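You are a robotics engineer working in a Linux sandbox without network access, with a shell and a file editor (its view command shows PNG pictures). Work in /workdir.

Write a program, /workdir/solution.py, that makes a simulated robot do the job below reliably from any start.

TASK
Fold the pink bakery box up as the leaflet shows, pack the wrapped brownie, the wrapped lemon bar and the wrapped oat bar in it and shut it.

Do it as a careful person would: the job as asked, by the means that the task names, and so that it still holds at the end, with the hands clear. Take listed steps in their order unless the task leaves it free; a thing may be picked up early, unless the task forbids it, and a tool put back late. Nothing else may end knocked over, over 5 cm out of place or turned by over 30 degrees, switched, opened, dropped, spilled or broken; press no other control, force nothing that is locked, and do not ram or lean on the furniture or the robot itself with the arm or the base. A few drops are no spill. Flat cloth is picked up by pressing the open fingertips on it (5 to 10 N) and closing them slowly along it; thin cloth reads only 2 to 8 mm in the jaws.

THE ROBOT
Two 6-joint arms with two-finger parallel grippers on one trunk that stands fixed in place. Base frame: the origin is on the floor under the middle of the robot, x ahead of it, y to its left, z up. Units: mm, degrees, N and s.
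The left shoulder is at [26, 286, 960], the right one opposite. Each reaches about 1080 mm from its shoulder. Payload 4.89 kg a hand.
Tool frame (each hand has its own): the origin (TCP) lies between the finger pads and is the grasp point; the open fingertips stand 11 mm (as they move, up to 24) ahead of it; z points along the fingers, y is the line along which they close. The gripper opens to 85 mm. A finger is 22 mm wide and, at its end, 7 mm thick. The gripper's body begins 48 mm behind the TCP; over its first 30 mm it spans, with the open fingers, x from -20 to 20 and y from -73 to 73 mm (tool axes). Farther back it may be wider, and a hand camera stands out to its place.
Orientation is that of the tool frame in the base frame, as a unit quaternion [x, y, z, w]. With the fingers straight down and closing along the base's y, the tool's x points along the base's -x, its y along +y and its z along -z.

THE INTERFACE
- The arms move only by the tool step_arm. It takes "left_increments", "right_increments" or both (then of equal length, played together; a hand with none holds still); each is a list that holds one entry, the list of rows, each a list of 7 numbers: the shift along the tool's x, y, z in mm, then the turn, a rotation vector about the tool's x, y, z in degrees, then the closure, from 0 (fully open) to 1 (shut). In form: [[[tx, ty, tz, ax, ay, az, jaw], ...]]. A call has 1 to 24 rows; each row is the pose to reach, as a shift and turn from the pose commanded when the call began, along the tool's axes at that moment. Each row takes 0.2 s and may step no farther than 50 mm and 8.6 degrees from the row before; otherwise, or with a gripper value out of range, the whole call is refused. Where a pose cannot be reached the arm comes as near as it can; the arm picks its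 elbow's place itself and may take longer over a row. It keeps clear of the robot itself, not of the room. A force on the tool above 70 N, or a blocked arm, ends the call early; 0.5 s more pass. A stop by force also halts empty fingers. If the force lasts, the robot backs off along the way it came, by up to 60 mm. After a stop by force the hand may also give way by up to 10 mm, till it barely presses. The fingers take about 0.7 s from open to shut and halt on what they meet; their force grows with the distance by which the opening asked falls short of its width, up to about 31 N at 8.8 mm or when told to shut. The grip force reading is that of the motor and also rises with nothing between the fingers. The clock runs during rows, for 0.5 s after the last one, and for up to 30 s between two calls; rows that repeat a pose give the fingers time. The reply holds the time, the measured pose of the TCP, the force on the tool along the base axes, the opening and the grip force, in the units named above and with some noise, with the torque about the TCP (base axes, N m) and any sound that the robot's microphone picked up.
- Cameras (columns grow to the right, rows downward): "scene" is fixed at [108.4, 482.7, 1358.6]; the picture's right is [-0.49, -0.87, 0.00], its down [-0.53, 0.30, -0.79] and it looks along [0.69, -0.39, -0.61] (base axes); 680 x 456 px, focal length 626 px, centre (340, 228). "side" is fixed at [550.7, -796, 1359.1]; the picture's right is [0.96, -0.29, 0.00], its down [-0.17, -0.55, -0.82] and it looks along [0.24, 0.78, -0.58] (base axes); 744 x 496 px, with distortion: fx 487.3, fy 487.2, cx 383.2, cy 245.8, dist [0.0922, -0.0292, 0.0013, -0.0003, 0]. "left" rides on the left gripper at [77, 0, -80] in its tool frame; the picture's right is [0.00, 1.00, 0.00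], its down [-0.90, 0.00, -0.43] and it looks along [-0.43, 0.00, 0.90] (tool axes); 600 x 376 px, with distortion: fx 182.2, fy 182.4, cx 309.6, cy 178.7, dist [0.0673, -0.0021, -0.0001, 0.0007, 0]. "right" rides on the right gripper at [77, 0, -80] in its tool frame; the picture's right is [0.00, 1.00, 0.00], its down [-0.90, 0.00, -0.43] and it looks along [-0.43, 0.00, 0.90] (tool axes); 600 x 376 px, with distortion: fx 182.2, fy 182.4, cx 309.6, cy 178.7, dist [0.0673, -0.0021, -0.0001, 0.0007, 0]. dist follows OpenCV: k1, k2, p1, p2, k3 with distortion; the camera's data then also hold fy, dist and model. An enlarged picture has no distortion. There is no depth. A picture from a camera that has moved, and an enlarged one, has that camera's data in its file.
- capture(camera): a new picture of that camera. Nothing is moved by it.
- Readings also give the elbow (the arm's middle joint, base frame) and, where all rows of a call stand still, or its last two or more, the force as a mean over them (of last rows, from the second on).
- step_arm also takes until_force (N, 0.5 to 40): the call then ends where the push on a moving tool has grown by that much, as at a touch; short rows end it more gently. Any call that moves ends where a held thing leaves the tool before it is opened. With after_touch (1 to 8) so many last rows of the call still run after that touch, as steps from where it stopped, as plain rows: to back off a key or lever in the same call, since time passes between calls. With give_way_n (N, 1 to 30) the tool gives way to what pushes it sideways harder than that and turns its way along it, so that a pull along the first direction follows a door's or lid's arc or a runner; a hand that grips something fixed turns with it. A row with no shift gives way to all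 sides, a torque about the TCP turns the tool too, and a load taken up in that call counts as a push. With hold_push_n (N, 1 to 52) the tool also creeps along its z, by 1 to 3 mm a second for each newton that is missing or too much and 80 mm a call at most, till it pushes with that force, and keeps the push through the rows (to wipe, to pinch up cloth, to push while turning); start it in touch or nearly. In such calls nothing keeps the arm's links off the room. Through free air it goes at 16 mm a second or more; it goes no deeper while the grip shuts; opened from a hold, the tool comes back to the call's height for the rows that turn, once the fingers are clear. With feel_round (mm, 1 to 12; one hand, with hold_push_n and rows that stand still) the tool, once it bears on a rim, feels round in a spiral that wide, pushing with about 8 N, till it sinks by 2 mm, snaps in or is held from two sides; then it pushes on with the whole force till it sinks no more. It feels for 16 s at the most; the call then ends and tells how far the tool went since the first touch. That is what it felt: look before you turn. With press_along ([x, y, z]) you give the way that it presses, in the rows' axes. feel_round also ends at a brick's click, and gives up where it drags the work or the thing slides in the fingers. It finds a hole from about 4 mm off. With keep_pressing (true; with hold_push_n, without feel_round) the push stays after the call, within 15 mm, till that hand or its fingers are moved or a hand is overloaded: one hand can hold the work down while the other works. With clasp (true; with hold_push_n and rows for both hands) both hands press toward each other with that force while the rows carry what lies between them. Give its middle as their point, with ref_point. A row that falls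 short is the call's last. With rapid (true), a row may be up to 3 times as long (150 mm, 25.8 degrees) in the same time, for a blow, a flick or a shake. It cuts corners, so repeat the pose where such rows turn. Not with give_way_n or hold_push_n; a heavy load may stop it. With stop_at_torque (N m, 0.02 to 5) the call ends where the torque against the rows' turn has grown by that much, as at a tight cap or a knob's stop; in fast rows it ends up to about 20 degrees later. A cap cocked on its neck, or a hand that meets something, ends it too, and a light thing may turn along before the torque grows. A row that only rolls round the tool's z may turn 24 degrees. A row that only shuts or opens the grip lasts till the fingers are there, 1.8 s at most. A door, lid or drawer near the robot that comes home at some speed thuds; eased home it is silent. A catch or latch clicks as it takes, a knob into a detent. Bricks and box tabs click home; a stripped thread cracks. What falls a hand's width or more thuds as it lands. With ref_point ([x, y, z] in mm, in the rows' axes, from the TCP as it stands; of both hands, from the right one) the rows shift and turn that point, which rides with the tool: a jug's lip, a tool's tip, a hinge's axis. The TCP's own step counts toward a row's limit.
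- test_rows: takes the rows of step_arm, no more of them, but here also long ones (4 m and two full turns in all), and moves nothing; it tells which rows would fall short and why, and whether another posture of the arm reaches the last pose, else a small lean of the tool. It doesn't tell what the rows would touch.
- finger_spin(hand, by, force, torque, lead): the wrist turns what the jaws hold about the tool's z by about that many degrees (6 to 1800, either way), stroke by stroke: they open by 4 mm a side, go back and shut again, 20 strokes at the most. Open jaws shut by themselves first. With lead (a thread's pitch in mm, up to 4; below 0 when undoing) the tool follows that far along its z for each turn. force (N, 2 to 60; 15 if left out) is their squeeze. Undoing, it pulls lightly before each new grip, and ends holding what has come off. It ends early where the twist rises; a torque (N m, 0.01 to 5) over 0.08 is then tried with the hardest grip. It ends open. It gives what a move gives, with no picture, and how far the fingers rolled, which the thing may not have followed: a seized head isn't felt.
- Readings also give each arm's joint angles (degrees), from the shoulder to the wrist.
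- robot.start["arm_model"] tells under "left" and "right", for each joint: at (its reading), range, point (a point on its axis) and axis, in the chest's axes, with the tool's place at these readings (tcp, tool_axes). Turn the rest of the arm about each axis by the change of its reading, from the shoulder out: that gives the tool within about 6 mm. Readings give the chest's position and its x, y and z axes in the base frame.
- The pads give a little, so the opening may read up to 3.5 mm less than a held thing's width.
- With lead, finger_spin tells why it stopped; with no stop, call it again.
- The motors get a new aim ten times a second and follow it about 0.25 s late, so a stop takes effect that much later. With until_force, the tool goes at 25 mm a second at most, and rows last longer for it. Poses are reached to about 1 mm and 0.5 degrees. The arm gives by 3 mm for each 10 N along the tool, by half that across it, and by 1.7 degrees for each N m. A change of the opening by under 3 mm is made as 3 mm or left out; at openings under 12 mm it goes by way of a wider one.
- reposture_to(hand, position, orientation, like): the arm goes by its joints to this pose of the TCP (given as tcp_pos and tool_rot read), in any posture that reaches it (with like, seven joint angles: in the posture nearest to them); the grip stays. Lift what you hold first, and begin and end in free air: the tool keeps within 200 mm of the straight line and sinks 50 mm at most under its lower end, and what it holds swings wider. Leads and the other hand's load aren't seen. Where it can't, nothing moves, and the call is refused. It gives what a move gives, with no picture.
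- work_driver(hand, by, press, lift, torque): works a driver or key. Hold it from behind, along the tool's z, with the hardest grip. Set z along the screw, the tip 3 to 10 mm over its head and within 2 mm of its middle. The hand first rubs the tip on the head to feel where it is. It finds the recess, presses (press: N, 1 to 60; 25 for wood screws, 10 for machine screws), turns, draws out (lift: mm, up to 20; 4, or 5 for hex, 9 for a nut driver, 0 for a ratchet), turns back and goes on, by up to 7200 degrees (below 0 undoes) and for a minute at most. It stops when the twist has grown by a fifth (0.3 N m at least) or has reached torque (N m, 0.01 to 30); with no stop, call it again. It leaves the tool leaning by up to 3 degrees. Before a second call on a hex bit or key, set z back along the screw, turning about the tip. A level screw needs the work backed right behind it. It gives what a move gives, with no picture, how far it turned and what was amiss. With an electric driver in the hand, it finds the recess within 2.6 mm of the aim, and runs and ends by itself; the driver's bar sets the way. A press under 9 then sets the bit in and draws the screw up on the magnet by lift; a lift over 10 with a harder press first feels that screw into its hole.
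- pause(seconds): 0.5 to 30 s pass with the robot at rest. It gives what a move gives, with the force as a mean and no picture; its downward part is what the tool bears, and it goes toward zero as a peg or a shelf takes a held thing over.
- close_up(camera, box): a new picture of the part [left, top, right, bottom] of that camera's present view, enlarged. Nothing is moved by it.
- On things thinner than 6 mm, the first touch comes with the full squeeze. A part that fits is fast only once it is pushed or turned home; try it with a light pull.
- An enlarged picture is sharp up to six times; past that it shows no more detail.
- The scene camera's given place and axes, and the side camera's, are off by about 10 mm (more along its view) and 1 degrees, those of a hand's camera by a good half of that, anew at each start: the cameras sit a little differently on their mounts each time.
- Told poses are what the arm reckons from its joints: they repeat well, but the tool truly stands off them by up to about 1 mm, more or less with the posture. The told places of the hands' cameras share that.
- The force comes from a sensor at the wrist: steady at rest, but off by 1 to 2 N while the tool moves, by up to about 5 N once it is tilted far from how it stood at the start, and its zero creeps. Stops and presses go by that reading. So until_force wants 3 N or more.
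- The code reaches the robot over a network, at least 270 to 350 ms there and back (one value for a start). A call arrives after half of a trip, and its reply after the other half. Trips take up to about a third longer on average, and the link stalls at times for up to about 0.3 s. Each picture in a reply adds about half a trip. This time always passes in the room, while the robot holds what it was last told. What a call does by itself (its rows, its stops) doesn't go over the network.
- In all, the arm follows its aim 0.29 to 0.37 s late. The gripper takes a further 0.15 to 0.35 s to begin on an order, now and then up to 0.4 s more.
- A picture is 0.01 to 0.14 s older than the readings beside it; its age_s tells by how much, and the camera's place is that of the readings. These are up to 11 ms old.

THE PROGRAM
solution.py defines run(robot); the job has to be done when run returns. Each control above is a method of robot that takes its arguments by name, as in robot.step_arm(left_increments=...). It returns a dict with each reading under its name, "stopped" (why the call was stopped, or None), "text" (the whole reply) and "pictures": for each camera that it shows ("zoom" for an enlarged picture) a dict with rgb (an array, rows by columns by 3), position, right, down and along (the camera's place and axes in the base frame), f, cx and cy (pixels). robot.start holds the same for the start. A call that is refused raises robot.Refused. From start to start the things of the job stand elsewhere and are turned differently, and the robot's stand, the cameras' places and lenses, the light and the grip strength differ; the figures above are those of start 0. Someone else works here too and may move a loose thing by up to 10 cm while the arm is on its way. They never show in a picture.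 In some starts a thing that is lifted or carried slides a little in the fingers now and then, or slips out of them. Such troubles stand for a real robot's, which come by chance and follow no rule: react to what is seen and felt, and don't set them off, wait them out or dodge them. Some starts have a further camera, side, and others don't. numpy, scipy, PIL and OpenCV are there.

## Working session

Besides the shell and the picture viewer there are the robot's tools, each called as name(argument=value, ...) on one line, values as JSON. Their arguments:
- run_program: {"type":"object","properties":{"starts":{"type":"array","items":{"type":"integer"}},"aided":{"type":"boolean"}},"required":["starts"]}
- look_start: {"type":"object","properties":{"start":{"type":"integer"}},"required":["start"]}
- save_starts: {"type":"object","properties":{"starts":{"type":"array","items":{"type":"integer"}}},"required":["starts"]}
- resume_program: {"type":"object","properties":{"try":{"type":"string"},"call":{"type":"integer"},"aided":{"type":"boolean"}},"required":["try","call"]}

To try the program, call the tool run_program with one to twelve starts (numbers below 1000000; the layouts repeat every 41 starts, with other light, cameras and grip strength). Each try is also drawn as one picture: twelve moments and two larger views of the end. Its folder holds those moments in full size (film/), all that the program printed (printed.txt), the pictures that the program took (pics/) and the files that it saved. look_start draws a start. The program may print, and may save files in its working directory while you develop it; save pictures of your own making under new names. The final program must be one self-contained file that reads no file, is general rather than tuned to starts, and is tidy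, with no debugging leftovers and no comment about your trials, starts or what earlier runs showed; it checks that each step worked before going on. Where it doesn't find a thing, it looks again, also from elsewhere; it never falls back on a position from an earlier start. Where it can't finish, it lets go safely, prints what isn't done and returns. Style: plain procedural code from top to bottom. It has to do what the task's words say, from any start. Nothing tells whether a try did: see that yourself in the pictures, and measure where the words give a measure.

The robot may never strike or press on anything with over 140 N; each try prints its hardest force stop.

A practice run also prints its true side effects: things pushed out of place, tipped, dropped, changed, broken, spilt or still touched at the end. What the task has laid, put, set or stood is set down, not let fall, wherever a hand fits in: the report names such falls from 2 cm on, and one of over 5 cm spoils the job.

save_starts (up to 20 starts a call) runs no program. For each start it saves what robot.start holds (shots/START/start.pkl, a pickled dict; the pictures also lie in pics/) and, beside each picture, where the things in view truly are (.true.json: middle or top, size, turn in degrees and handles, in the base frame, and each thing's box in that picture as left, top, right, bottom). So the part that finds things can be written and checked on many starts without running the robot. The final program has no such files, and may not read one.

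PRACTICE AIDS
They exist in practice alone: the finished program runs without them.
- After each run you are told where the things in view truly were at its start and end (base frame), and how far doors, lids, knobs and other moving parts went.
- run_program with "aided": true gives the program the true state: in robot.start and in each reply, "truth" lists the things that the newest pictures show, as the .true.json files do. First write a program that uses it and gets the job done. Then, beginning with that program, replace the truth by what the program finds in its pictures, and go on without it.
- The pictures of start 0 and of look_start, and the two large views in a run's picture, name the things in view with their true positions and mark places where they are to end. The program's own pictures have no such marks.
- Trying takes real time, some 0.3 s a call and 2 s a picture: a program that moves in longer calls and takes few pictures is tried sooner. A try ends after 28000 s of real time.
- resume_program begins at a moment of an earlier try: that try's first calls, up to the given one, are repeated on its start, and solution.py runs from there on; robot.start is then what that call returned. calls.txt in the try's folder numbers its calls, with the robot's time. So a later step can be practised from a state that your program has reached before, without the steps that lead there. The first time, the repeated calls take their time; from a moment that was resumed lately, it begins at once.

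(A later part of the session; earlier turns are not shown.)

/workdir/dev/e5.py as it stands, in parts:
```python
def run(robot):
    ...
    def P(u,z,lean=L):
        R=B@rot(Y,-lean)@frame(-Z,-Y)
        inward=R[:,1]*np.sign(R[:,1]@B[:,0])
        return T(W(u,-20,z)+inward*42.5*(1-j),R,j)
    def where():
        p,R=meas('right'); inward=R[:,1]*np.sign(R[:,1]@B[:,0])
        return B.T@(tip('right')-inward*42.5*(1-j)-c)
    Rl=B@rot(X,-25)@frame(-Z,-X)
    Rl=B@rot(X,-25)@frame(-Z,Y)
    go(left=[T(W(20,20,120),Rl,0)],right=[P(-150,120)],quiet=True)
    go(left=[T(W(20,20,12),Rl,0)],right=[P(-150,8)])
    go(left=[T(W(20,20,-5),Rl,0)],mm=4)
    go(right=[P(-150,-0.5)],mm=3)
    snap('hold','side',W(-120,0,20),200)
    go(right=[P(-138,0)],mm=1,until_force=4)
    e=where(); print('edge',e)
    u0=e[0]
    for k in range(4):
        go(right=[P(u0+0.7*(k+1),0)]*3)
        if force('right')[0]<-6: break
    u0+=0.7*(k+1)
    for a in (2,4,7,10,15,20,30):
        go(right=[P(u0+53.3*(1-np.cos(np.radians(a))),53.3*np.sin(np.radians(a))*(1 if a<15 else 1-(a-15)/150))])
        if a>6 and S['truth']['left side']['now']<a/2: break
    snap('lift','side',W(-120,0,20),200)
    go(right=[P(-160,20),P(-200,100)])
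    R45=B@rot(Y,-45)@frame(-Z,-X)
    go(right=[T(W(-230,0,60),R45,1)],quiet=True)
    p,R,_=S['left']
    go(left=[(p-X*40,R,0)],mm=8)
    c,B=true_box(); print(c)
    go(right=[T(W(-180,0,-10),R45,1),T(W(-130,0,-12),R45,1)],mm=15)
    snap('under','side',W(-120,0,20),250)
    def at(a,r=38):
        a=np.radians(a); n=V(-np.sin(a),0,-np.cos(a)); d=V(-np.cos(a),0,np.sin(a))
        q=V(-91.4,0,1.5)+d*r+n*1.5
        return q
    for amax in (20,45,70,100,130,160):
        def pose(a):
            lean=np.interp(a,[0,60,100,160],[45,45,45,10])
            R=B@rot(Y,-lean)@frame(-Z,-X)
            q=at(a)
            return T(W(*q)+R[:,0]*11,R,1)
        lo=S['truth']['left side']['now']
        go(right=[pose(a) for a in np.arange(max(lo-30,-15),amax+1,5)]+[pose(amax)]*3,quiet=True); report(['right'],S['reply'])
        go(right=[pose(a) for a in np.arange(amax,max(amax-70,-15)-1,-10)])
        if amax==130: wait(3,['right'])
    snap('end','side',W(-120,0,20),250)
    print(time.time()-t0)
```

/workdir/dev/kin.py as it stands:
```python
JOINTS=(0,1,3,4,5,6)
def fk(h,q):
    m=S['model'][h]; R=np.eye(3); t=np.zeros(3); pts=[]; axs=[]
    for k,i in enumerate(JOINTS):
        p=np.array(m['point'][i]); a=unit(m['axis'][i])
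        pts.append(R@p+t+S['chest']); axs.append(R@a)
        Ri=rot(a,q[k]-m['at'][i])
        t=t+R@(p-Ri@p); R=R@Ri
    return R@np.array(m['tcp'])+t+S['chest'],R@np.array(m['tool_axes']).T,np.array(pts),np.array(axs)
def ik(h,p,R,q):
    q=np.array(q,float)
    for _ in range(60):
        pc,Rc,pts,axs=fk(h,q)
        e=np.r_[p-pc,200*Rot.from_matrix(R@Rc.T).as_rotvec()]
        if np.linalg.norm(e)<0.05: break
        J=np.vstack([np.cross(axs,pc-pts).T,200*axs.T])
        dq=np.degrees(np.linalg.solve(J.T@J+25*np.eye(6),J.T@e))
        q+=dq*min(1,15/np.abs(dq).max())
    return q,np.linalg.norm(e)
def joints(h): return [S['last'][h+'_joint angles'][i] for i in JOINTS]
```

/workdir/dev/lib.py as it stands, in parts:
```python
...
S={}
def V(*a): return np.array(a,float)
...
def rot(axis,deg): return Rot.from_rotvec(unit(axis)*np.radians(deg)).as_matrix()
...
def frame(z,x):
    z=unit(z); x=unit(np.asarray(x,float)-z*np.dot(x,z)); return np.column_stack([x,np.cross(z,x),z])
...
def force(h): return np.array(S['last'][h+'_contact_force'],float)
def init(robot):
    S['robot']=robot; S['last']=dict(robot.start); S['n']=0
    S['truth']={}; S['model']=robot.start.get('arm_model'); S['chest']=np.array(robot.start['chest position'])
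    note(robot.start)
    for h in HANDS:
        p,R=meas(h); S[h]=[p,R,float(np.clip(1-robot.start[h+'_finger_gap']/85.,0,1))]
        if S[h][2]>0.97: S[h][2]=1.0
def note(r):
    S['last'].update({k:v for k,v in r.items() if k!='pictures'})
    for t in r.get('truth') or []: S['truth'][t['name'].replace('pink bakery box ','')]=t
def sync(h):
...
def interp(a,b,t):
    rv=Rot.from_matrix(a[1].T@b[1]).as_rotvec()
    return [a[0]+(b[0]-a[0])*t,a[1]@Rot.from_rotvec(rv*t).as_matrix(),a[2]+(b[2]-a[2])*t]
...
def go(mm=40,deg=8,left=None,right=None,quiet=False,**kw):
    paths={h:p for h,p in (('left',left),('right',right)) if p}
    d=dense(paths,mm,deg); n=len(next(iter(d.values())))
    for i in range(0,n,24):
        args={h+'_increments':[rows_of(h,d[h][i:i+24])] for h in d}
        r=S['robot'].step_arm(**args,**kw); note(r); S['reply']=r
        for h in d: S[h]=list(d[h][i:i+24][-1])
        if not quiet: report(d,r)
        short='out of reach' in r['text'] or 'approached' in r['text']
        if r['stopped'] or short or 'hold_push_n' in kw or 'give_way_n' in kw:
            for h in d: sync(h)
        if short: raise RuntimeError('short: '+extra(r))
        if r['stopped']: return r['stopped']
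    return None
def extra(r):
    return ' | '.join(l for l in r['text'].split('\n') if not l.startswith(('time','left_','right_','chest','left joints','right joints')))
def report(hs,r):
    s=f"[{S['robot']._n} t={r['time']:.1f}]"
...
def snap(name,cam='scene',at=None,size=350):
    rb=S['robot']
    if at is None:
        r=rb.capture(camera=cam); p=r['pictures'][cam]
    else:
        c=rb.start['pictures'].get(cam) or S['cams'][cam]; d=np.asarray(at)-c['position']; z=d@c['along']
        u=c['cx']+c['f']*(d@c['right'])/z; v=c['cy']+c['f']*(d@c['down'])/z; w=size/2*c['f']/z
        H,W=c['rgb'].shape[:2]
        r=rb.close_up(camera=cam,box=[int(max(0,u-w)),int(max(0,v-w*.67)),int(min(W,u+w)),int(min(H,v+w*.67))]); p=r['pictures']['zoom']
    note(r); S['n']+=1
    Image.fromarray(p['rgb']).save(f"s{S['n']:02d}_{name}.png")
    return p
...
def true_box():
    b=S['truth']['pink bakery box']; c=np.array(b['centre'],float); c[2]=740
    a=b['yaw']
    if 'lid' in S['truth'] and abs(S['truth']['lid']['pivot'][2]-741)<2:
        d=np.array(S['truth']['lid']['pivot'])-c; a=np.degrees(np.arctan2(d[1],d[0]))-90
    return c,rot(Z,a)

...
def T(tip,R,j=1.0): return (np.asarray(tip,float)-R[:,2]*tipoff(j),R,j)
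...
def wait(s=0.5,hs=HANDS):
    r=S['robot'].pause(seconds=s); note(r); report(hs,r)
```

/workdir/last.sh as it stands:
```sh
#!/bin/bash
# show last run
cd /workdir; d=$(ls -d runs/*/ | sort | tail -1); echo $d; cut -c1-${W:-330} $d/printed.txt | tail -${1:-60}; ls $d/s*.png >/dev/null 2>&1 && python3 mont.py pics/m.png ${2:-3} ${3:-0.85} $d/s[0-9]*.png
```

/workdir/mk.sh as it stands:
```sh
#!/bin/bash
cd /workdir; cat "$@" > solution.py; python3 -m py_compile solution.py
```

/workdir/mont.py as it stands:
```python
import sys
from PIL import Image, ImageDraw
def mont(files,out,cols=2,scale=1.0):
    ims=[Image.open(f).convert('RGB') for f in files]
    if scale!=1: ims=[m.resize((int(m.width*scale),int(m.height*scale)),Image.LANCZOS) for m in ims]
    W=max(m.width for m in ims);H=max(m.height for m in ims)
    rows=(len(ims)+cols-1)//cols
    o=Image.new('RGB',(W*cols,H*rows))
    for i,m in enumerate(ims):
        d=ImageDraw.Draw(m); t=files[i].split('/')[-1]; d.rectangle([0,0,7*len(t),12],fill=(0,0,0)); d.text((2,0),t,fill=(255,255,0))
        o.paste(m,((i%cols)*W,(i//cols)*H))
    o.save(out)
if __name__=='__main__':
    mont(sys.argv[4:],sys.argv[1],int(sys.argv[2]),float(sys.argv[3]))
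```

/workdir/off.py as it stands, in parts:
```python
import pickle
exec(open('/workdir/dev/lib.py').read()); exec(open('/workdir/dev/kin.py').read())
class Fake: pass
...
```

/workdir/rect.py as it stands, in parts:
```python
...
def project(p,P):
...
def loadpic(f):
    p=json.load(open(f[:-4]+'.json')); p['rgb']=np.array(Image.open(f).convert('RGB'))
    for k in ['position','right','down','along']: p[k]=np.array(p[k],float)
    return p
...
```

```bash
cd /workdir; ./last.sh 0 2 1; head -16 runs/010*/printed.txt | cut -c1-200
```

```text
runs/010_start14/
[3 t=4.9] L p=[775.9, -97.5, 762.6] e=[-0.1, 0.2, 0.4]/0.3 F=[1.7, -0.3, 1.3] g=85.1 R p=[651.5, -151.8, 762.2] e=[-0.0, 0.7, -0.0]/0.1 F=[0.3, -0.2, 0.7] g=85.1  {}
[4 t=6.9] L p=[776.5, -97.5, 756.9] e=[0.5, 0.2, 11.7]/0.3 F=[-5.2, 1.6, 21.6] g=85.6  {}
[5 t=8.5] R p=[651.4, -152.2, 754.3] e=[-0.1, 0.3, 0.6]/0.1 F=[0.7, 1.3, 0.1] g=85.1  {}
[7 t=12.2] R p=[658.0, -151.7, 754.3] e=[-5.5, -0.2, 0.1]/0.1 F=[-0.6, 0.4, 0.0] g=85.1 stopped in row 10 (right hand): the force on the tool changed by as much as was asked; the commanded pose now li
edge [-1.43489414e+02 -1.98115013e+01  8.53828251e-02]
[8 t=13.8] R p=[659.0, -151.6, 754.4] e=[0.3, 0.3, 0.2]/0.1 F=[-1.4, 0.5, -0.1] g=85.1  {}
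[9 t=15.3] R p=[659.2, -152.1, 754.4] e=[-0.2, -0.2, 0.2]/0.1 F=[-2.5, 0.5, 0.2] g=85.1  {}
[10 t=16.9] R p=[660.3, -151.6, 754.7] e=[0.2, 0.2, 0.5]/0.2 F=[-2.0, -1.3, 0.4] g=85.1  {}
[11 t=18.4] R p=[660.8, -151.8, 754.8] e=[-0.0, -0.0, 0.6]/0.1 F=[-2.5, 0.0, 0.2] g=85.1  {}
[12 t=19.6] R p=[660.8, -151.7, 755.7] e=[-0.0, 0.1, -0.4]/0.1 F=[-0.8, 0.1, -1.0] g=85.1  {'left side': 1.0}
[13 t=20.7] R p=[661.5, -151.3, 758.3] e=[0.6, 0.4, 0.3]/0.2 F=[0.1, 0.4, 0.4] g=85.1  {'left side': 1.2}
[14 t=21.9] R p=[661.3, -151.7, 761.0] e=[0.1, 0.0, 0.3]/0.1 F=[0.0, -0.6, 0.2] g=85.1  {'left side': 1.2}
[16 t=24.4] R p=[602.3, -157.1, 854.3] e=[0.6, -0.7, 0.1]/0.2 F=[0.3, 0.6, -1.2] g=85.1  {'left side': 1.2}
[18 t=30.1] L p=[736.8, -97.7, 757.5] e=[0.8, 0.0, 12.3]/0.2 F=[3.1, -0.7, 4.0] g=85.1  {'left side': 1.2}
[ 741. -124.  740.]
[19 t=33.2] R p=[565.5, -136.8, 746.7] e=[-28.5, -1.2, 1.3]/2.1 F=[-4.8, 2.5, 2.3] g=0.0 stops so far: 1, the hardest at 84 N | stopped in row 10 (right hand): the force on the tool passed its limit a
```

View /workdir/pics/m.png

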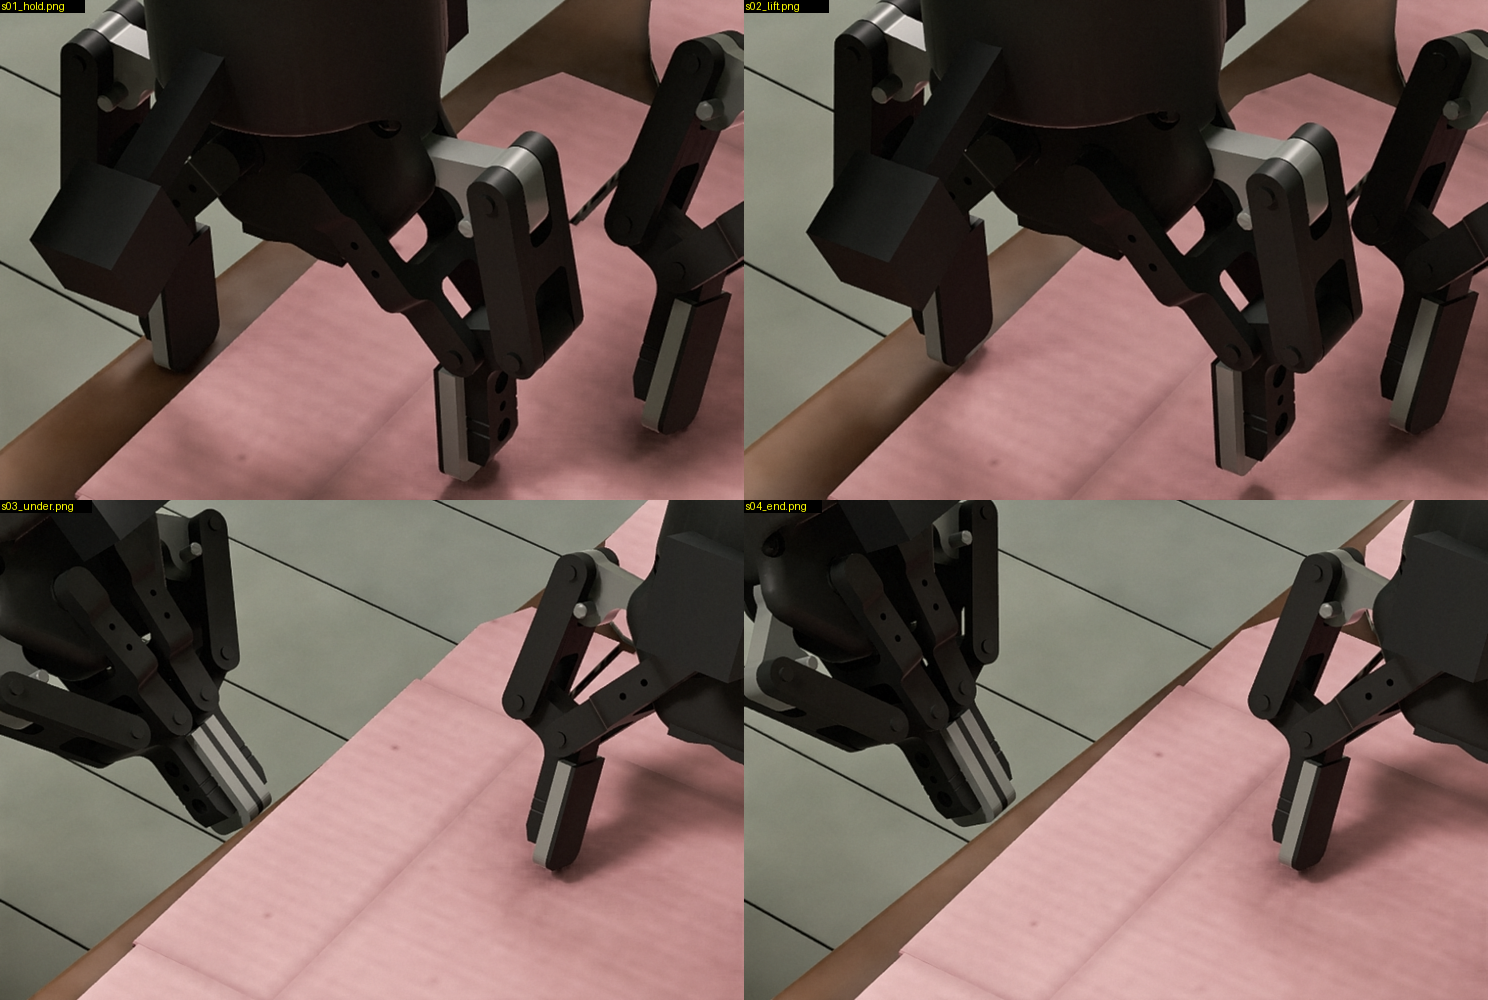

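```bash
cd /workdir; python3 - <<'EOF'
s=open('/workdir/dev/lib.py').read()
s=s.replace("        if short: raise RuntimeError('short: '+extra(r))\n","        if short: raise RuntimeError('short: '+extra(r))\n        if r['stopped'] and 'passed its limit' in r['text']: raise RuntimeError('force: '+extra(r))\n")
s=s.replace("""    return ' | '.join(l for l in r['text'].split('\\n') if""","""    return ' | '.join(l[:110] for l in r['text'].split('\\n') if""")
open('/workdir/dev/lib.py','w').write(s)
s=open('/workdir/dev/e5.py').read()
s=s.replace("    go(left=[T(W(20,20,-5),Rl,0)],mm=4)\n","    go(left=[(None,None,0)]*8,hold_push_n=35,keep_pressing=True)\n")
s=s.replace("T(W(20,20,","T(W(20,0,")
s=s.replace("""    for k in range(4):
        go(right=[P(u0+0.7*(k+1),0)]*3)
        if force('right')[0]<-6: break
    u0+=0.7*(k+1)""","""    for k in range(4):
        go(right=[P(u0+1.2*(k+1),0)]*3)
        if force('right')[0]<-8: break
    u0+=1.2*(k+1)""")
s=s.replace("    go(left=[(p-X*40,R,0)],mm=8)\n","    go(left=[(p-X*55,R,0)],mm=8,hold_push_n=20,keep_pressing=True)\n")
s=s.replace("T(W(-130,0,-12),R45,1)","T(W(-138,0,-14),R45,1)").replace("max(lo-30,-15)","max(lo-30,-5)").replace("max(amax-70,-15)","max(amax-70,-5)")
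open('/workdir/dev/e5.py','w').write(s)
EOF
./mk.sh dev/lib.py dev/kin.py dev/e5.py
```

```text
(no output)
```

run_program(starts=[14], aided=true)

```text
start 14: the program crashed; ended at 88 s after 37 calls; force stops 1, the hardest at 80 N; side effects: bake box is still touched; bake box left side is still touched; picture: runs/011_start14/film.png
truly, at the start (base frame, mm): pink bakery box middle [758.0, -124.0, 741.0], turned 4.0 degrees; wrapped brownie middle [796.0, -482.0, 749.0], turned -5.0 degrees; pink bakery box inside top [758.0, -122.0, 743.0], turned 4.0 degrees; wrapped lemon bar middle [932.0, -378.0, 749.0], turned 97.0 degrees; wrapped oat bar middle [790.0, 288.0, 749.0], turned 134.0 degrees; pink bakery box left lid wing middle [633.0, 92.0, 741.0], turned to 0.0 degrees (shut 90.0, open 0.0); pink bakery box lid middle [741.0, 97.0, 741.0], turned to 0.0 degrees (shut 90.0, open 0.0); pink bakery box left back ear middle [632.0, -21.0, 741.0], turned to 0.0 degrees (shut 90.0, open 0.0); pink bakery box lid flap middle [733.0, 200.0, 741.0], turned to 0.0 degrees (shut 90.0, open 0.0); pink bakery box back wall middle [749.0, -11.0, 741.0], turned to -0.0 degrees (shut 90.0, open 0.0); pink bakery box left front ear middle [649.0, -245.0, 741.0], turned to -0.0 degrees (shut 90.0, open 0.0); pink bakery box right lid wing middle [848.0, 108.0, 741.0], turned to 0.0 degrees (shut 90.0, open 0.0); pink bakery box inner wall middle [772.0, -296.0, 741.0], turned to -0.0 degrees (shut 90.0, open 0.0); pink bakery box left side middle [640.0, -133.0, 741.0], turned to 0.0 degrees (shut 90.0, open 0.0); pink bakery box wall top middle [769.0, -267.0, 741.0], turned to -0.0 degrees (shut 90.0, open 0.0); pink bakery box right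 back ear middle [867.0, -3.0, 741.0], turned to 0.0 degrees (shut 90.0, open 0.0)
truly, at the end (base frame, mm): pink bakery box middle [730.0, -126.0, 741.0], turned 4.0 degrees; wrapped brownie middle [796.0, -482.0, 749.0], turned -5.0 degrees; pink bakery box inside top [730.0, -124.0, 743.0], turned 4.0 degrees; wrapped lemon bar middle [932.0, -378.0, 749.0], turned 97.0 degrees; wrapped oat bar middle [790.0, 288.0, 749.0], turned 134.0 degrees; pink bakery box left side middle [648.0, -131.0, 766.0], turned to 111.1 degrees (shut 90.0, open 0.0); pink bakery box right side middle [848.0, -118.0, 742.0], turned to 0.0 degrees (shut 90.0, open 0.0); pink bakery box back wall middle [722.0, -13.0, 741.0], turned to 0.0 degrees (shut 90.0, open 0.0); pink bakery box front wall middle [737.0, -239.0, 742.0], turned to 0.0 degrees (shut 90.0, open 0.0); pink bakery box left front ear middle [655.0, -243.0, 766.0], turned to 0.0 degrees (shut 90.0, open 0.0); pink bakery box left back ear middle [640.0, -19.0, 766.0], turned to 0.0 degrees (shut 90.0, open 0.0); pink bakery box wall top middle [739.0, -269.0, 742.0], turned to -0.0 degrees (shut 90.0, open 0.0); pink bakery box right back ear middle [840.0, -6.0, 742.0], turned to 0.0 degrees (shut 90.0, open 0.0); pink bakery box right front ear middle [855.0, -230.0, 742.0], turned to 0.0 degrees (shut 90.0, open 0.0); pink bakery box inner wall middle [741.0, -298.0, 742.0], turned to -0.0 degrees (shut 90.0, open 0.0); pink bakery box lid middle [715.0, 95.0, 741.0], turned to -0.0 degrees (shut 90.0, open 0.0)
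truly, parts that move: pink bakery box left lid wing turns from 90 (shut) to 0 (open) degrees: 0 at the start, 0 to 0 on the way, 0 at the end; pink bakery box lid turns from 90 (shut) to 0 (open) degrees: 0 at the start, 0 to 0 on the way, -0 at the end; pink bakery box left back ear turns from 90 (shut) to 0 (open) degrees: 0 at the start, 0 to 0 on the way, 0 at the end; pink bakery box lid flap turns from 90 (shut) to 0 (open) degrees: 0 at the start, 0 to 0 on the way, 0 at the end; pink bakery box back wall turns from 90 (shut) to 0 (open) degrees: -0 at the start, -0 to -0 on the way, 0 at the end; pink bakery box left front ear turns from 90 (shut) to 0 (open) degrees: -0 at the start, -0 to -0 on the way, 0 at the end; pink bakery box right lid wing turns from 90 (shut) to 0 (open) degrees: 0 at the start, 0 to 0 on the way, 0 at the end; pink bakery box inner wall turns from 90 (shut) to 0 (open) degrees: -0 at the start, -0 to -0 on the way, -0 at the end
0.3, -0.4] g=85.1  {'left side': 1.1}
[20 t=31.4] R p=[600.9, -156.9, 854.0] e=[-0.8, -0.5, -0.2]/0.4 F=[1.0, 0.6, 0.0] g=85.1  {'left side': 1.1}
[22 t=37.5] L p=[730.8, -126.9, 755.5] e=[5.2, -2.2, -1.0]/2.2 F=[12.2, 0.9, 25.6] g=86.1  {'left side': 1.1}
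[ 723. -128.  740.]
[23 t=40.2] R p=[565.5, -137.4, 742.9] e=[-2.4, -0.1, -0.5]/0.4 F=[-8.9, 2.0, 1.3] g=0.0  {'left side': 6.1}
[25 t=43.8] R p=[569.9, -137.4, 761.0] e=[-0.5, -0.6, -1.7]/0.5 F=[-4.5, 1.4, -2.0] g=0.0  {'left side': 26.1}
[26 t=45.4] R p=[568.8, -137.1, 752.6] e=[0.1, -0.2, 3.0]/0.5 F=[-3.7, 2.3, 6.7] g=0.0  {'left side': 18.6}
[27 t=49.1] R p=[578.5, -136.5, 776.2] e=[-0.2, -0.2, -0.8]/0.6 F=[-1.7, 1.9, -5.0] g=0.0  {'left side': 45.6}
[28 t=51.3] R p=[568.4, -136.7, 752.2] e=[-0.5, 0.2, 5.9]/0.8 F=[-3.7, 0.6, 16.0] g=0.0  {'left side': 21.1}
[29 t=56.0] R p=[591.8, -135.8, 784.9] e=[-0.4, -0.3, -1.4]/0.5 F=[-3.3, 1.8, -3.6] g=0.0  {'left side': 70.7}
[30 t=58.6] R p=[568.4, -137.2, 752.6] e=[-0.3, -0.3, 3.0]/0.5 F=[-0.7, 1.9, 6.6] g=0.0  {'left side': 35.3}
[31 t=64.2] R p=[611.7, -134.6, 788.7] e=[-0.0, -0.2, -0.1]/0.4 F=[-3.7, 1.9, 0.0] g=0.0  {'left side': 102.1}
[32 t=66.9] R p=[573.2, -137.1, 768.6] e=[0.2, -0.5, -0.2]/0.3 F=[0.4, 1.9, 1.2] g=0.0  {'left side': 53.1}
[34 t=73.8] R p=[625.8, -133.7, 793.7] e=[-8.1, -0.6, 5.3]/0.2 F=[-27.5, -0.3, 13.6] g=0.0  {'left side': 113.4}
[35 t=76.6] R p=[586.7, -136.2, 783.1] e=[0.4, -0.3, -0.2]/0.3 F=[1.6, 2.7, 0.9] g=0.0  {'left side': 63.4}
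[36 t=80.4] R p=[586.6, -136.2, 783.2] e=[0.3, -0.3, -0.1]/0.2 F=[1.9, 2.6, 0.8] g=0.0  {'left side': 63.4}
Traceback (most recent call last):
  File "solution.py", line 173, in run
    go(right=[pose(a) for a in np.arange(max(lo-30,-5),amax+1,5)]+[pose(amax)]*3,quiet=True); report(['right'],S['reply'])
    ~~^^^^^^^^^^^^^^^^^^^^^^^^^^^^^^^^^^^^^^^^^^^^^^^^^^^^^^^^^^^^^^^^^^^^^^^^^^^^^^^^^^^^^^
  File "solution.py", line 64, in go
    if r['stopped'] and 'passed its limit' in r['text']: raise RuntimeError('force: '+extra(r))
                                                         ^^^^^^^^^^^^^^^^^^^^^^^^^^^^^^^^^^^^^^
RuntimeError: force: stops so far: 1, the hardest at 80 N | stopped in row 3 (right hand): the force on the tool passed its limit at 80 N (the readings are from after the
```

```bash
cd /workdir; ./last.sh 0 2 1; head -18 runs/011*/printed.txt | cut -c1-200
```

```text
runs/011_start14/
[3 t=4.9] L p=[777.4, -117.8, 762.4] e=[-0.2, -0.1, 0.2]/0.3 F=[1.6, -0.3, 1.4] g=85.1 R p=[651.5, -151.8, 762.2] e=[-0.0, 0.7, -0.0]/0.1 F=[0.2, -0.5, 0.9] g=85.1  {}
[4 t=7.5] L p=[780.6, -124.7, 756.5] e=[3.0, -7.0, -5.7]/0.3 F=[-4.6, 12.1, 32.0] g=86.1  {}
[5 t=10.0] R p=[651.1, -151.6, 754.4] e=[-0.4, 0.9, 0.7]/0.1 F=[-0.7, 0.6, 0.7] g=85.1  {}
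[7 t=14.2] R p=[660.3, -151.5, 754.1] e=[-3.2, 0.0, -0.1]/0.2 F=[-1.3, -0.6, 1.2] g=85.1 stopped in row 13 (right hand): the force on the tool changed by as much as was asked; the commanded pose now  
edge [-1.41201605e+02 -1.98108232e+01 -5.34572818e-02]
[8 t=15.7] R p=[660.4, -151.8, 754.2] e=[-1.1, -0.1, -0.0]/0.2 F=[-2.8, 0.1, -0.1] g=85.1  {}
[9 t=17.4] R p=[660.7, -151.9, 754.0] e=[-2.0, -0.3, -0.2]/0.4 F=[-6.7, -1.6, 0.6] g=85.1  {}
[10 t=18.9] R p=[660.8, -152.0, 754.1] e=[-3.1, -0.5, -0.1]/0.4 F=[-6.6, -1.6, 0.4] g=85.1  {}
[11 t=20.5] R p=[661.7, -152.1, 753.9] e=[-3.4, -0.7, -0.3]/0.6 F=[-8.8, -2.3, 0.6] g=85.6  {}
[12 t=21.7] R p=[662.3, -152.0, 755.1] e=[-2.8, -0.6, -1.0]/0.6 F=[-9.7, -2.6, -0.7] g=85.6  {'left side': 1.3}
[13 t=22.9] R p=[662.3, -152.0, 756.2] e=[-2.9, -0.6, -1.8]/0.5 F=[-8.2, -3.3, -1.3] g=85.1  {'left side': 2.6}
[14 t=24.1] R p=[662.4, -152.1, 759.2] e=[-3.1, -0.7, -1.5]/0.5 F=[-7.1, -3.2, -1.3] g=85.1  {'left side': 5.7}
[15 t=25.4] R p=[663.1, -151.9, 761.8] e=[-2.8, -0.5, -1.7]/0.5 F=[-8.7, -1.9, -1.6] g=85.6  {'left side': 8.6}
[16 t=26.6] R p=[664.1, -152.1, 766.2] e=[-2.8, -0.8, -1.8]/0.5 F=[-6.8, -2.6, -2.6] g=85.1  {'left side': 13.2}
[17 t=27.7] R p=[665.2, -151.8, 769.8] e=[-3.1, -0.6, -2.1]/0.4 F=[-6.4, -1.6, -2.8] g=85.1  {'left side': 16.6}
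[18 t=28.9] R p=[672.3, -150.9, 777.9] e=[0.1, -0.0, -0.3]/0.3 F=[0.7, -0.3, -0.4] g=85.1  {'left side': 1.1}
[20 t=31.4] R p=[600.9, -156.9, 854.0] e=[-0.8, -0.5, -0.2]/0.4 F=[1.0, 0.6, 0.0] g=85.1  {'left side': 1.1}
[22 t=37.5] L p=[730.8, -126.9, 755.5] e=[5.2, -2.2, -1.0]/2.2 F=[12.2, 0.9, 25.6] g=86.1  {'left side': 1.1}
```

View /workdir/pics/m.png

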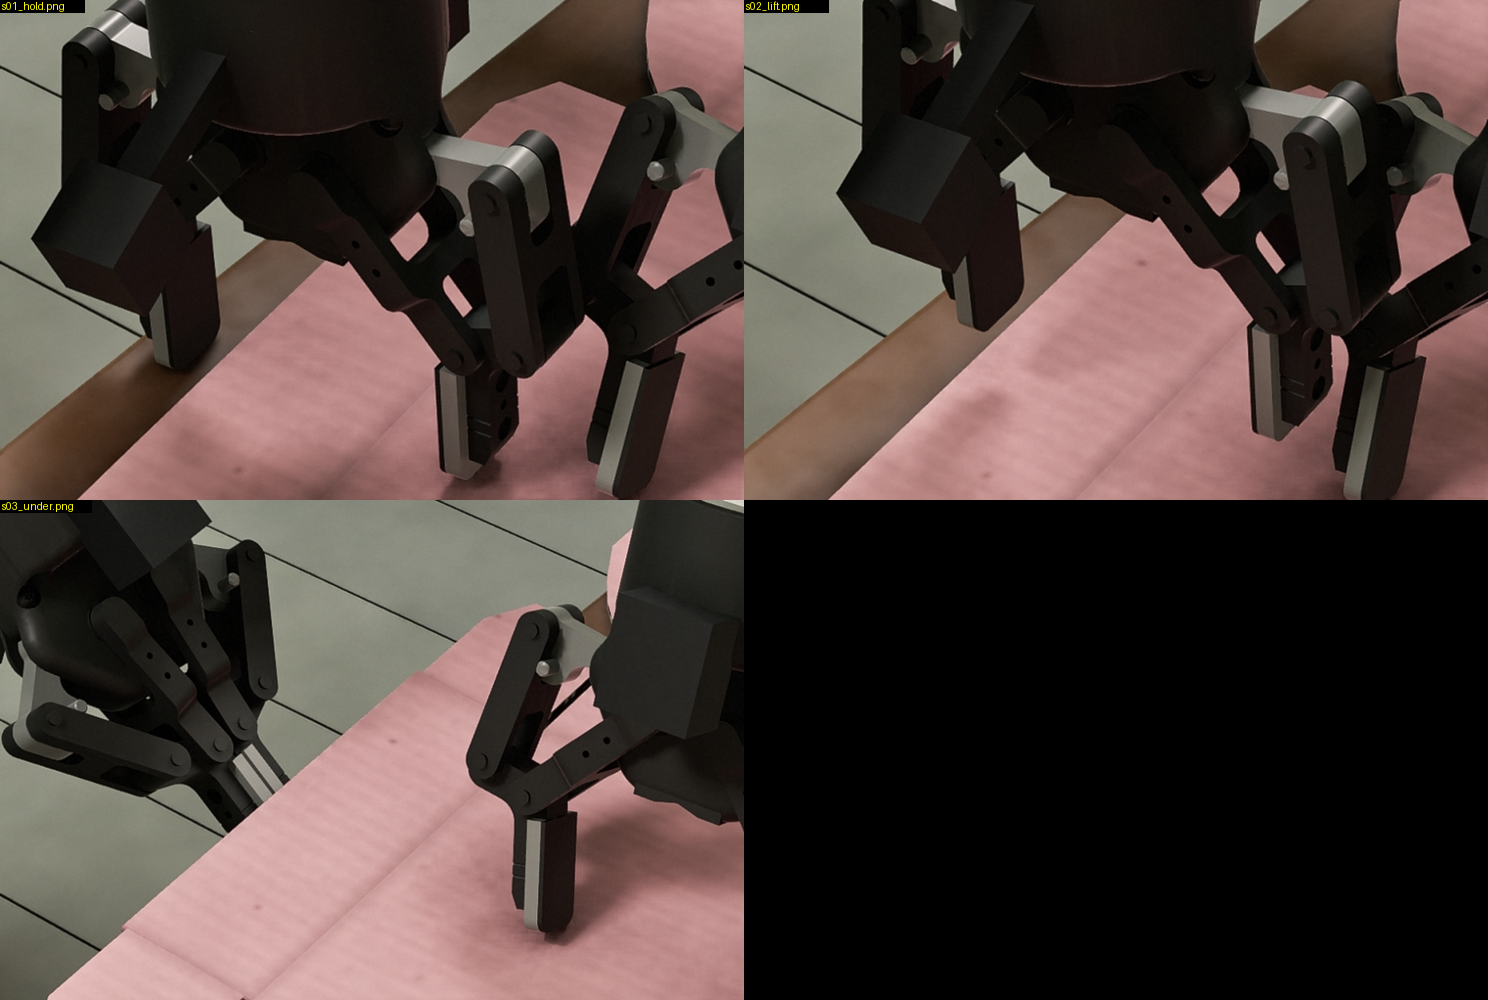

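```bash
cd /workdir; ls runs/011_start14/film; python3 -c "
from PIL import Image
m=Image.open('runs/011_start14/film.png');print(m.size)"
```

```text
00_0s.png
01_8s.png
02_20s.png
03_27s.png
04_35s.png
05_40s.png
06_51s.png
07_59s.png
08_64s.png
09_73s.png
10_86s.png
11_88s.png
(1280, 1000)
```

View /workdir/runs/011_start14/film.png

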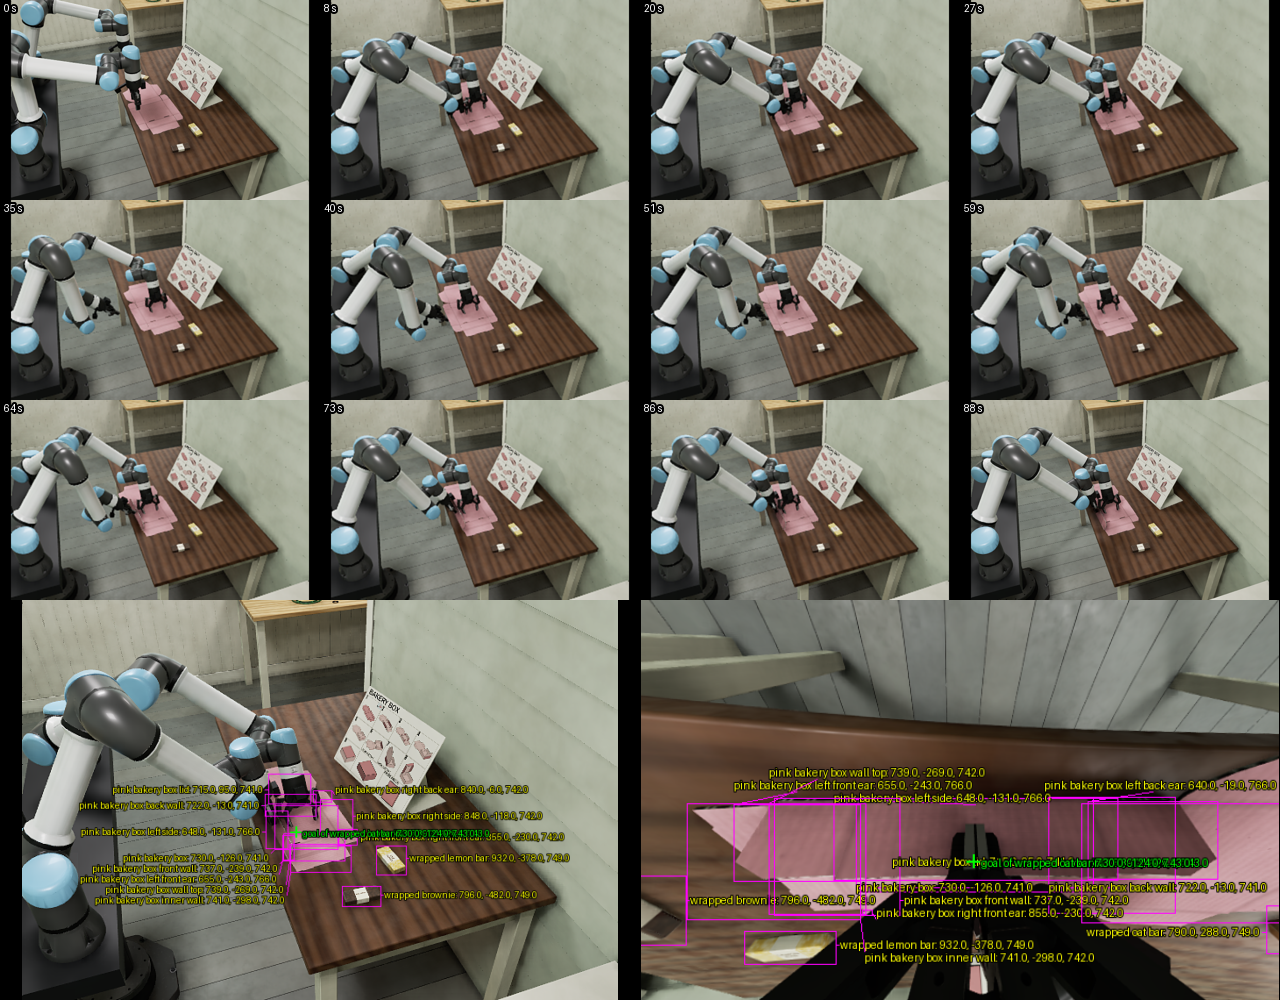

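```bash
cd /workdir; python3 - <<'EOF'
s=open('/workdir/dev/lib.py').read()
s=s.replace("S['model']=robot.start.get('arm_model');","S['model']=robot.start.get('arm_model');")
s=s.replace("c=rb.start['pictures'].get(cam) or S['cams'][cam];","""c=rb.start.get('pictures',{}).get(cam) or S.setdefault('cams',{}).get(cam)
        if c is None: r=rb.capture(camera=cam); note(r); c=S['cams'][cam]=r['pictures'][cam]
       """)
s=s.replace("""    a=b['yaw']
    if 'lid' in S['truth'] and abs(S['truth']['lid']['pivot'][2]-741)<2:
        d=np.array(S['truth']['lid']['pivot'])-c; a=np.degrees(np.arctan2(d[1],d[0]))-90
""","""    a=b['yaw']
    if 'lid' in S['truth'] and abs(S['truth']['lid']['pivot'][2]-741)<2 and S['truth']['lid']['t']==b['t']:
        d=np.array(S['truth']['lid']['pivot'])-c; a=np.degrees(np.arctan2(d[1],d[0]))-90
""")
s=s.replace("""S['truth'][t['name'].replace('pink bakery box ','')]=t""","""S['truth'][t['name'].replace('pink bakery box ','')]=dict(t,t=S['last']['time'])""")
open('/workdir/dev/lib.py','w').write(s)
EOF
grep -n "c=rb.start" -A3 dev/lib.py
cat > dev/e6.py <<'EOF'
def run(robot):
    init(robot); t0=time.time()
    print(robot.start.keys())
    snap('start','side',V(700,-126,760),400)
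    c,B=true_box(); print(c)
    W=lambda u,v,z: c+B@V(u,v,z)
    p,R,_=S['left']
    go(left=[(p+Z*25,R,0)])
    Rl=B@frame(-Z,-X)
    go(left=[T(W(55,20,25),Rl,0),T(W(55,20,6),Rl,0)])
    go(left=[(None,None,0)]*5,hold_push_n=30,keep_pressing=True)
    def pose(a,r=40):
        lean=np.interp(a,[0,60,100,170],[45,45,45,20])
        R=B@rot(Y,-lean)@frame(-Z,-X)
        a=np.radians(a); n=V(-np.sin(a),0,-np.cos(a)); d=V(-np.cos(a),0,np.sin(a))
        q=V(-91.4,-10,1.5)+d*r+n*1.5
        nw=B@n
        sup=max((-nw)@(R[:,0]*s*7) for s in (1,-1))+4*np.hypot(nw@R[:,0],nw@R[:,2])
        return T(W(*q)+nw*sup+R[:,2]*4,R,1)
    for amax in (130,150,172):
        lo=S['truth']['left side']['now']
        go(right=[pose(a) for a in np.arange(lo-10,amax+1,7)]+[pose(amax)]*2)
        if amax==172: snap('fold','side',W(-60,0,20),300)
        go(right=[pose(a) for a in np.arange(amax,amax-90,-12)])
        if amax==150:
            go(right=[pose(a) for a in np.arange(lo,amax+1,7)]+[pose(amax)]*2)
            wait(8,['right'])
            go(right=[pose(a) for a in np.arange(amax,amax-90,-12)])
    snap('end','side',W(-60,0,20),300)
    print(time.time()-t0)
EOF
./mk.sh dev/lib.py dev/kin.py dev/e6.py
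```

```text
80:        c=rb.start.get('pictures',{}).get(cam) or S.setdefault('cams',{}).get(cam)
81-        if c is None: r=rb.capture(camera=cam); note(r); c=S['cams'][cam]=r['pictures'][cam]
82-        d=np.asarray(at)-c['position']; z=d@c['along']
83-        u=c['cx']+c['f']*(d@c['right'])/z; v=c['cy']+c['f']*(d@c['down'])/z; w=size/2*c['f']/z
```

resume_program(try="011_start14", call=36, aided=true)

```text
start 14: the program ran to its end; ended at 133 s after 16 calls; force stops 0; side effects: bake box is still touched; picture: runs/012_start14/film.png
truly, at the start (base frame, mm): pink bakery box middle [758.0, -124.0, 741.0], turned 4.0 degrees; wrapped brownie middle [796.0, -482.0, 749.0], turned -5.0 degrees; pink bakery box inside top [758.0, -122.0, 743.0], turned 4.0 degrees; wrapped lemon bar middle [932.0, -378.0, 749.0], turned 97.0 degrees; wrapped oat bar middle [790.0, 288.0, 749.0], turned 134.0 degrees; pink bakery box left lid wing middle [633.0, 92.0, 741.0], turned to 0.0 degrees (shut 90.0, open 0.0); pink bakery box lid middle [741.0, 97.0, 741.0], turned to 0.0 degrees (shut 90.0, open 0.0); pink bakery box left back ear middle [632.0, -21.0, 741.0], turned to 0.0 degrees (shut 90.0, open 0.0); pink bakery box lid flap middle [733.0, 200.0, 741.0], turned to 0.0 degrees (shut 90.0, open 0.0); pink bakery box back wall middle [749.0, -11.0, 741.0], turned to -0.0 degrees (shut 90.0, open 0.0); pink bakery box left front ear middle [649.0, -245.0, 741.0], turned to -0.0 degrees (shut 90.0, open 0.0); pink bakery box right lid wing middle [848.0, 108.0, 741.0], turned to 0.0 degrees (shut 90.0, open 0.0); pink bakery box inner wall middle [772.0, -296.0, 741.0], turned to -0.0 degrees (shut 90.0, open 0.0); pink bakery box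 left side middle [640.0, -133.0, 741.0], turned to 0.0 degrees (shut 90.0, open 0.0); pink bakery box wall top middle [769.0, -267.0, 741.0], turned to -0.0 degrees (shut 90.0, open 0.0); pink bakery box right back ear middle [867.0, -3.0, 741.0], turned to 0.0 degrees (shut 90.0, open 0.0)
truly, at the end (base frame, mm): pink bakery box middle [767.0, -100.0, 741.0], turned 16.0 degrees; wrapped brownie middle [796.0, -482.0, 749.0], turned -5.0 degrees; pink bakery box inside top [766.0, -98.0, 743.0], turned 16.0 degrees; wrapped lemon bar middle [932.0, -378.0, 749.0], turned 97.0 degrees; wrapped oat bar middle [790.0, 288.0, 749.0], turned 134.0 degrees; pink bakery box left side middle [674.0, -127.0, 768.0], turned to 79.2 degrees (shut 90.0, open 0.0); pink bakery box right side middle [880.0, -66.0, 742.0], turned to 0.0 degrees (shut 90.0, open 0.0); pink bakery box front wall middle [799.0, -208.0, 742.0], turned to 0.1 degrees (shut 90.0, open 0.0); pink bakery box back wall middle [735.0, 9.0, 741.0], turned to 0.0 degrees (shut 90.0, open 0.0); pink bakery box left back ear middle [641.0, -20.0, 767.0], turned to -3.1 degrees (shut 90.0, open 0.0); pink bakery box left front ear middle [705.0, -235.0, 767.0], turned to -3.1 degrees (shut 90.0, open 0.0); pink bakery box wall top middle [807.0, -237.0, 742.0], turned to -0.0 degrees (shut 90.0, open 0.0); pink bakery box right front ear middle [912.0, -174.0, 742.0], turned to 0.0 degrees (shut 90.0, open 0.0); pink bakery box right back ear middle [848.0, 42.0, 742.0], turned to 0.1 degrees (shut 90.0, open 0.0); pink bakery box inner wall middle [816.0, -265.0, 742.0], turned to -0.0 degrees (shut 90.0, open 0.0); pink bakery box lid middle [704.0, 113.0, 742.0], turned to -0.0 degrees (shut 90.0, open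 0.0)
truly, parts that move: pink bakery box left lid wing turns from 90 (shut) to 0 (open) degrees: 0 at the start, 0 to 0.1 on the way, 0.1 at the end; pink bakery box lid turns from 90 (shut) to 0 (open) degrees: 0 at the start, 0 to 0 on the way, -0 at the end; pink bakery box left back ear turns from 90 (shut) to 0 (open) degrees: 0 at the start, -15.8 to 0 on the way, -3.1 at the end; pink bakery box lid flap turns from 90 (shut) to 0 (open) degrees: 0 at the start, 0 to 0 on the way, 0 at the end; pink bakery box back wall turns from 90 (shut) to 0 (open) degrees: -0 at the start, -0 to -0 on the way, 0 at the end; pink bakery box left front ear turns from 90 (shut) to 0 (open) degrees: -0 at the start, -15.8 to -0 on the way, -3.1 at the end; pink bakery box right lid wing turns from 90 (shut) to 0 (open) degrees: 0 at the start, 0 to 0 on the way, 0 at the end; pink bakery box inner wall turns from 90 (shut) to 0 (open) degrees: -0 at the start, -0 to -0 on the way, -0 at the end
dict_keys(['stopped', 'text', 'time', 'left_tcp_pos', 'left_tool_rot', 'left_contact_force', 'left_still pressing with', 'left_torque', 'left_finger_gap', 'left_grasp_force', 'left_joint angles', 'left_elbow', 'right_tcp_pos', 'right_tool_rot', 'right_contact_force', 'right_torque', 'right_finger_gap', 'right_grasp_force', 'right_joint angles', 'right_elbow', "right joints allow a turn about the tool's z of", 'chest position', 'chest axes', 'truth', 'pictures', 'arm_model'])
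[ 727. -126.  740.]
[4 t=89.6] L p=[726.1, -126.7, 763.1] e=[-7.7, -1.8, -17.4]/1.4 F=[4.2, -0.5, -0.5] g=84.8 stopped in row 1 (left hand): the held thing left the tool; the commanded pose is now the measured one {'left side': 68.2}
[5 t=93.2] L p=[780.2, -102.9, 758.0] e=[-0.6, -0.0, 0.7]/0.2 F=[0.0, 0.0, 0.4] g=85.1  {'left side': 66.3}
[6 t=95.2] L p=[780.5, -103.3, 753.1] e=[-0.3, -0.4, -4.2]/0.4 F=[-9.8, 3.5, 29.7] g=85.6  {'left side': 65.6}
[7 t=99.3] R p=[655.7, -140.7, 782.8] e=[11.0, 0.1, -11.2]/1.2 F=[-2.5, 1.9, 1.0] g=0.0  {'left side': 86.6}
[8 t=102.0] R p=[597.5, -144.5, 764.7] e=[12.5, -0.3, -11.5]/1.3 F=[2.0, 1.5, 4.9] g=0.0  {'left side': 64.7}
[9 t=106.3] R p=[669.6, -140.1, 776.2] e=[11.0, -0.1, -8.7]/1.2 F=[-4.6, 2.2, 6.1] g=0.0  {'left side': 117.0}
[10 t=108.8] R p=[606.1, -143.8, 774.7] e=[11.6, -0.2, -13.0]/1.1 F=[0.1, 3.0, 0.6] g=0.0  {'left side': 66.5}
[11 t=112.9] R p=[670.0, -139.8, 775.9] e=[11.4, 0.2, -9.0]/1.4 F=[-3.7, 1.4, 5.7] g=0.0  {'left side': 118.1}
[12 t=121.7] R p=[670.2, -139.8, 775.8] e=[11.6, 0.2, -9.1]/1.4 F=[-3.2, 1.5, 5.8] g=0.0  {'left side': 118.1}
[13 t=124.2] R p=[606.7, -143.9, 775.1] e=[12.2, -0.3, -12.6]/1.1 F=[0.9, 2.7, 0.4] g=0.0  {'left side': 69.6}
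[14 t=129.0] R p=[677.8, -138.3, 771.9] e=[9.9, 1.1, -1.5]/1.9 F=[-11.1, 1.6, 20.6] g=0.0  {'left side': 141.6, 'left front ear': -13.4, 'left back ear': -13.4}
[16 t=132.3] R p=[621.9, -142.8, 783.4] e=[12.1, -0.0, -12.3]/1.1 F=[1.1, 2.9, 0.6] g=0.0  {'left side': 79.2, 'left front ear': -3.1, 'left back ear': -3.1}
95.20899891853333
```

```bash
cd /workdir; ./last.sh 0 3 0.85
```

```text
runs/012_start14/
```

View /workdir/pics/m.png

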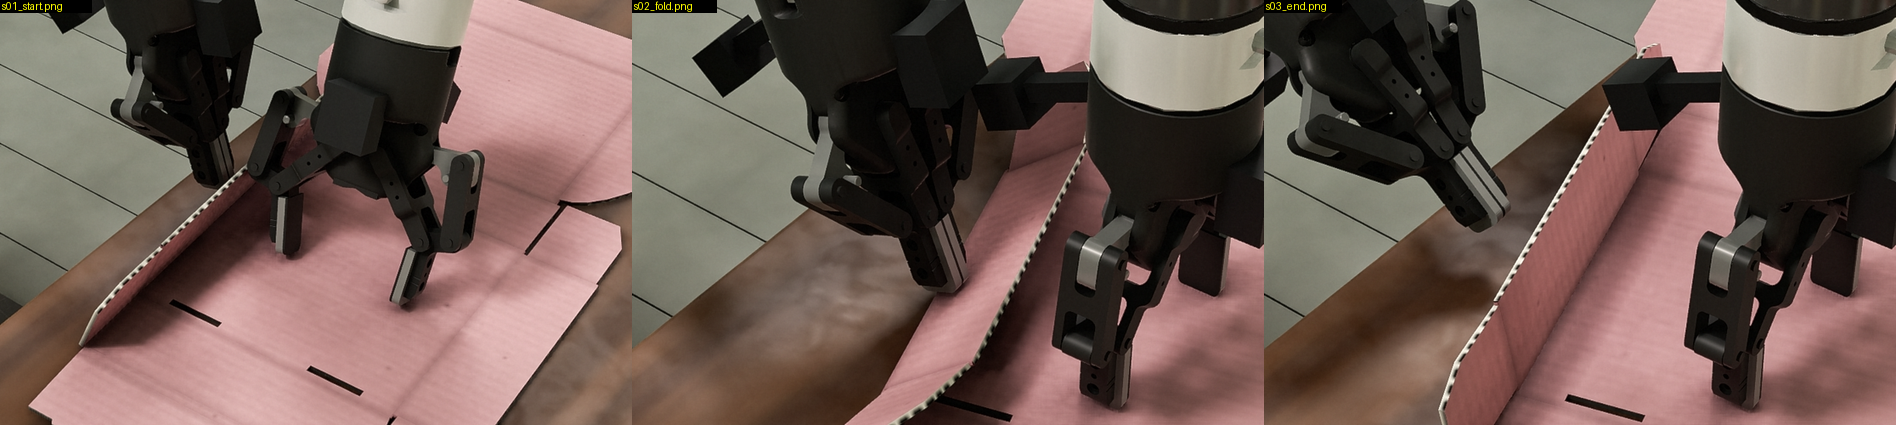

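```bash
cd /workdir; cat > outl.py <<'EOF'
from rect import *
c=np.array([693,-51,743.]); a=np.radians(16.85)
U=np.array([np.cos(a),np.sin(a),0]); Vv=np.array([-np.sin(a),np.cos(a),0])
res=0.3
us=np.arange(-170,170,res); vs=np.arange(-220,370,res)
A,Bv=np.meshgrid(us,vs,indexing='ij')
P=c+A[...,None]*U+Bv[...,None]*Vv
out=np.zeros(A.shape+(3,),np.uint8)
for f in ('008','009'):
    p=loadpic(f'runs/003_start6/pics/{f}_zoom.png'); print(p['f'],p['cy'])
import glob
fs=[f for f in sorted(glob.glob('runs/003_start6/pics/*zoom.png'))]
for f in fs:
    p=loadpic(f)
    if abs(p['f']-1809.8)<1:
        uv=project(p,P).astype(np.float32)-0.5
        m=cv2.remap(p['rgb'],uv[...,0],uv[...,1],cv2.INTER_CUBIC)
        ok=m.sum(-1)>0; out[ok]=m[ok]
Image.fromarray(out).save('pics/flat.png')
EOF
python3 outl.py
```

```text
1809.8 253.9
1809.8 -69.9
```

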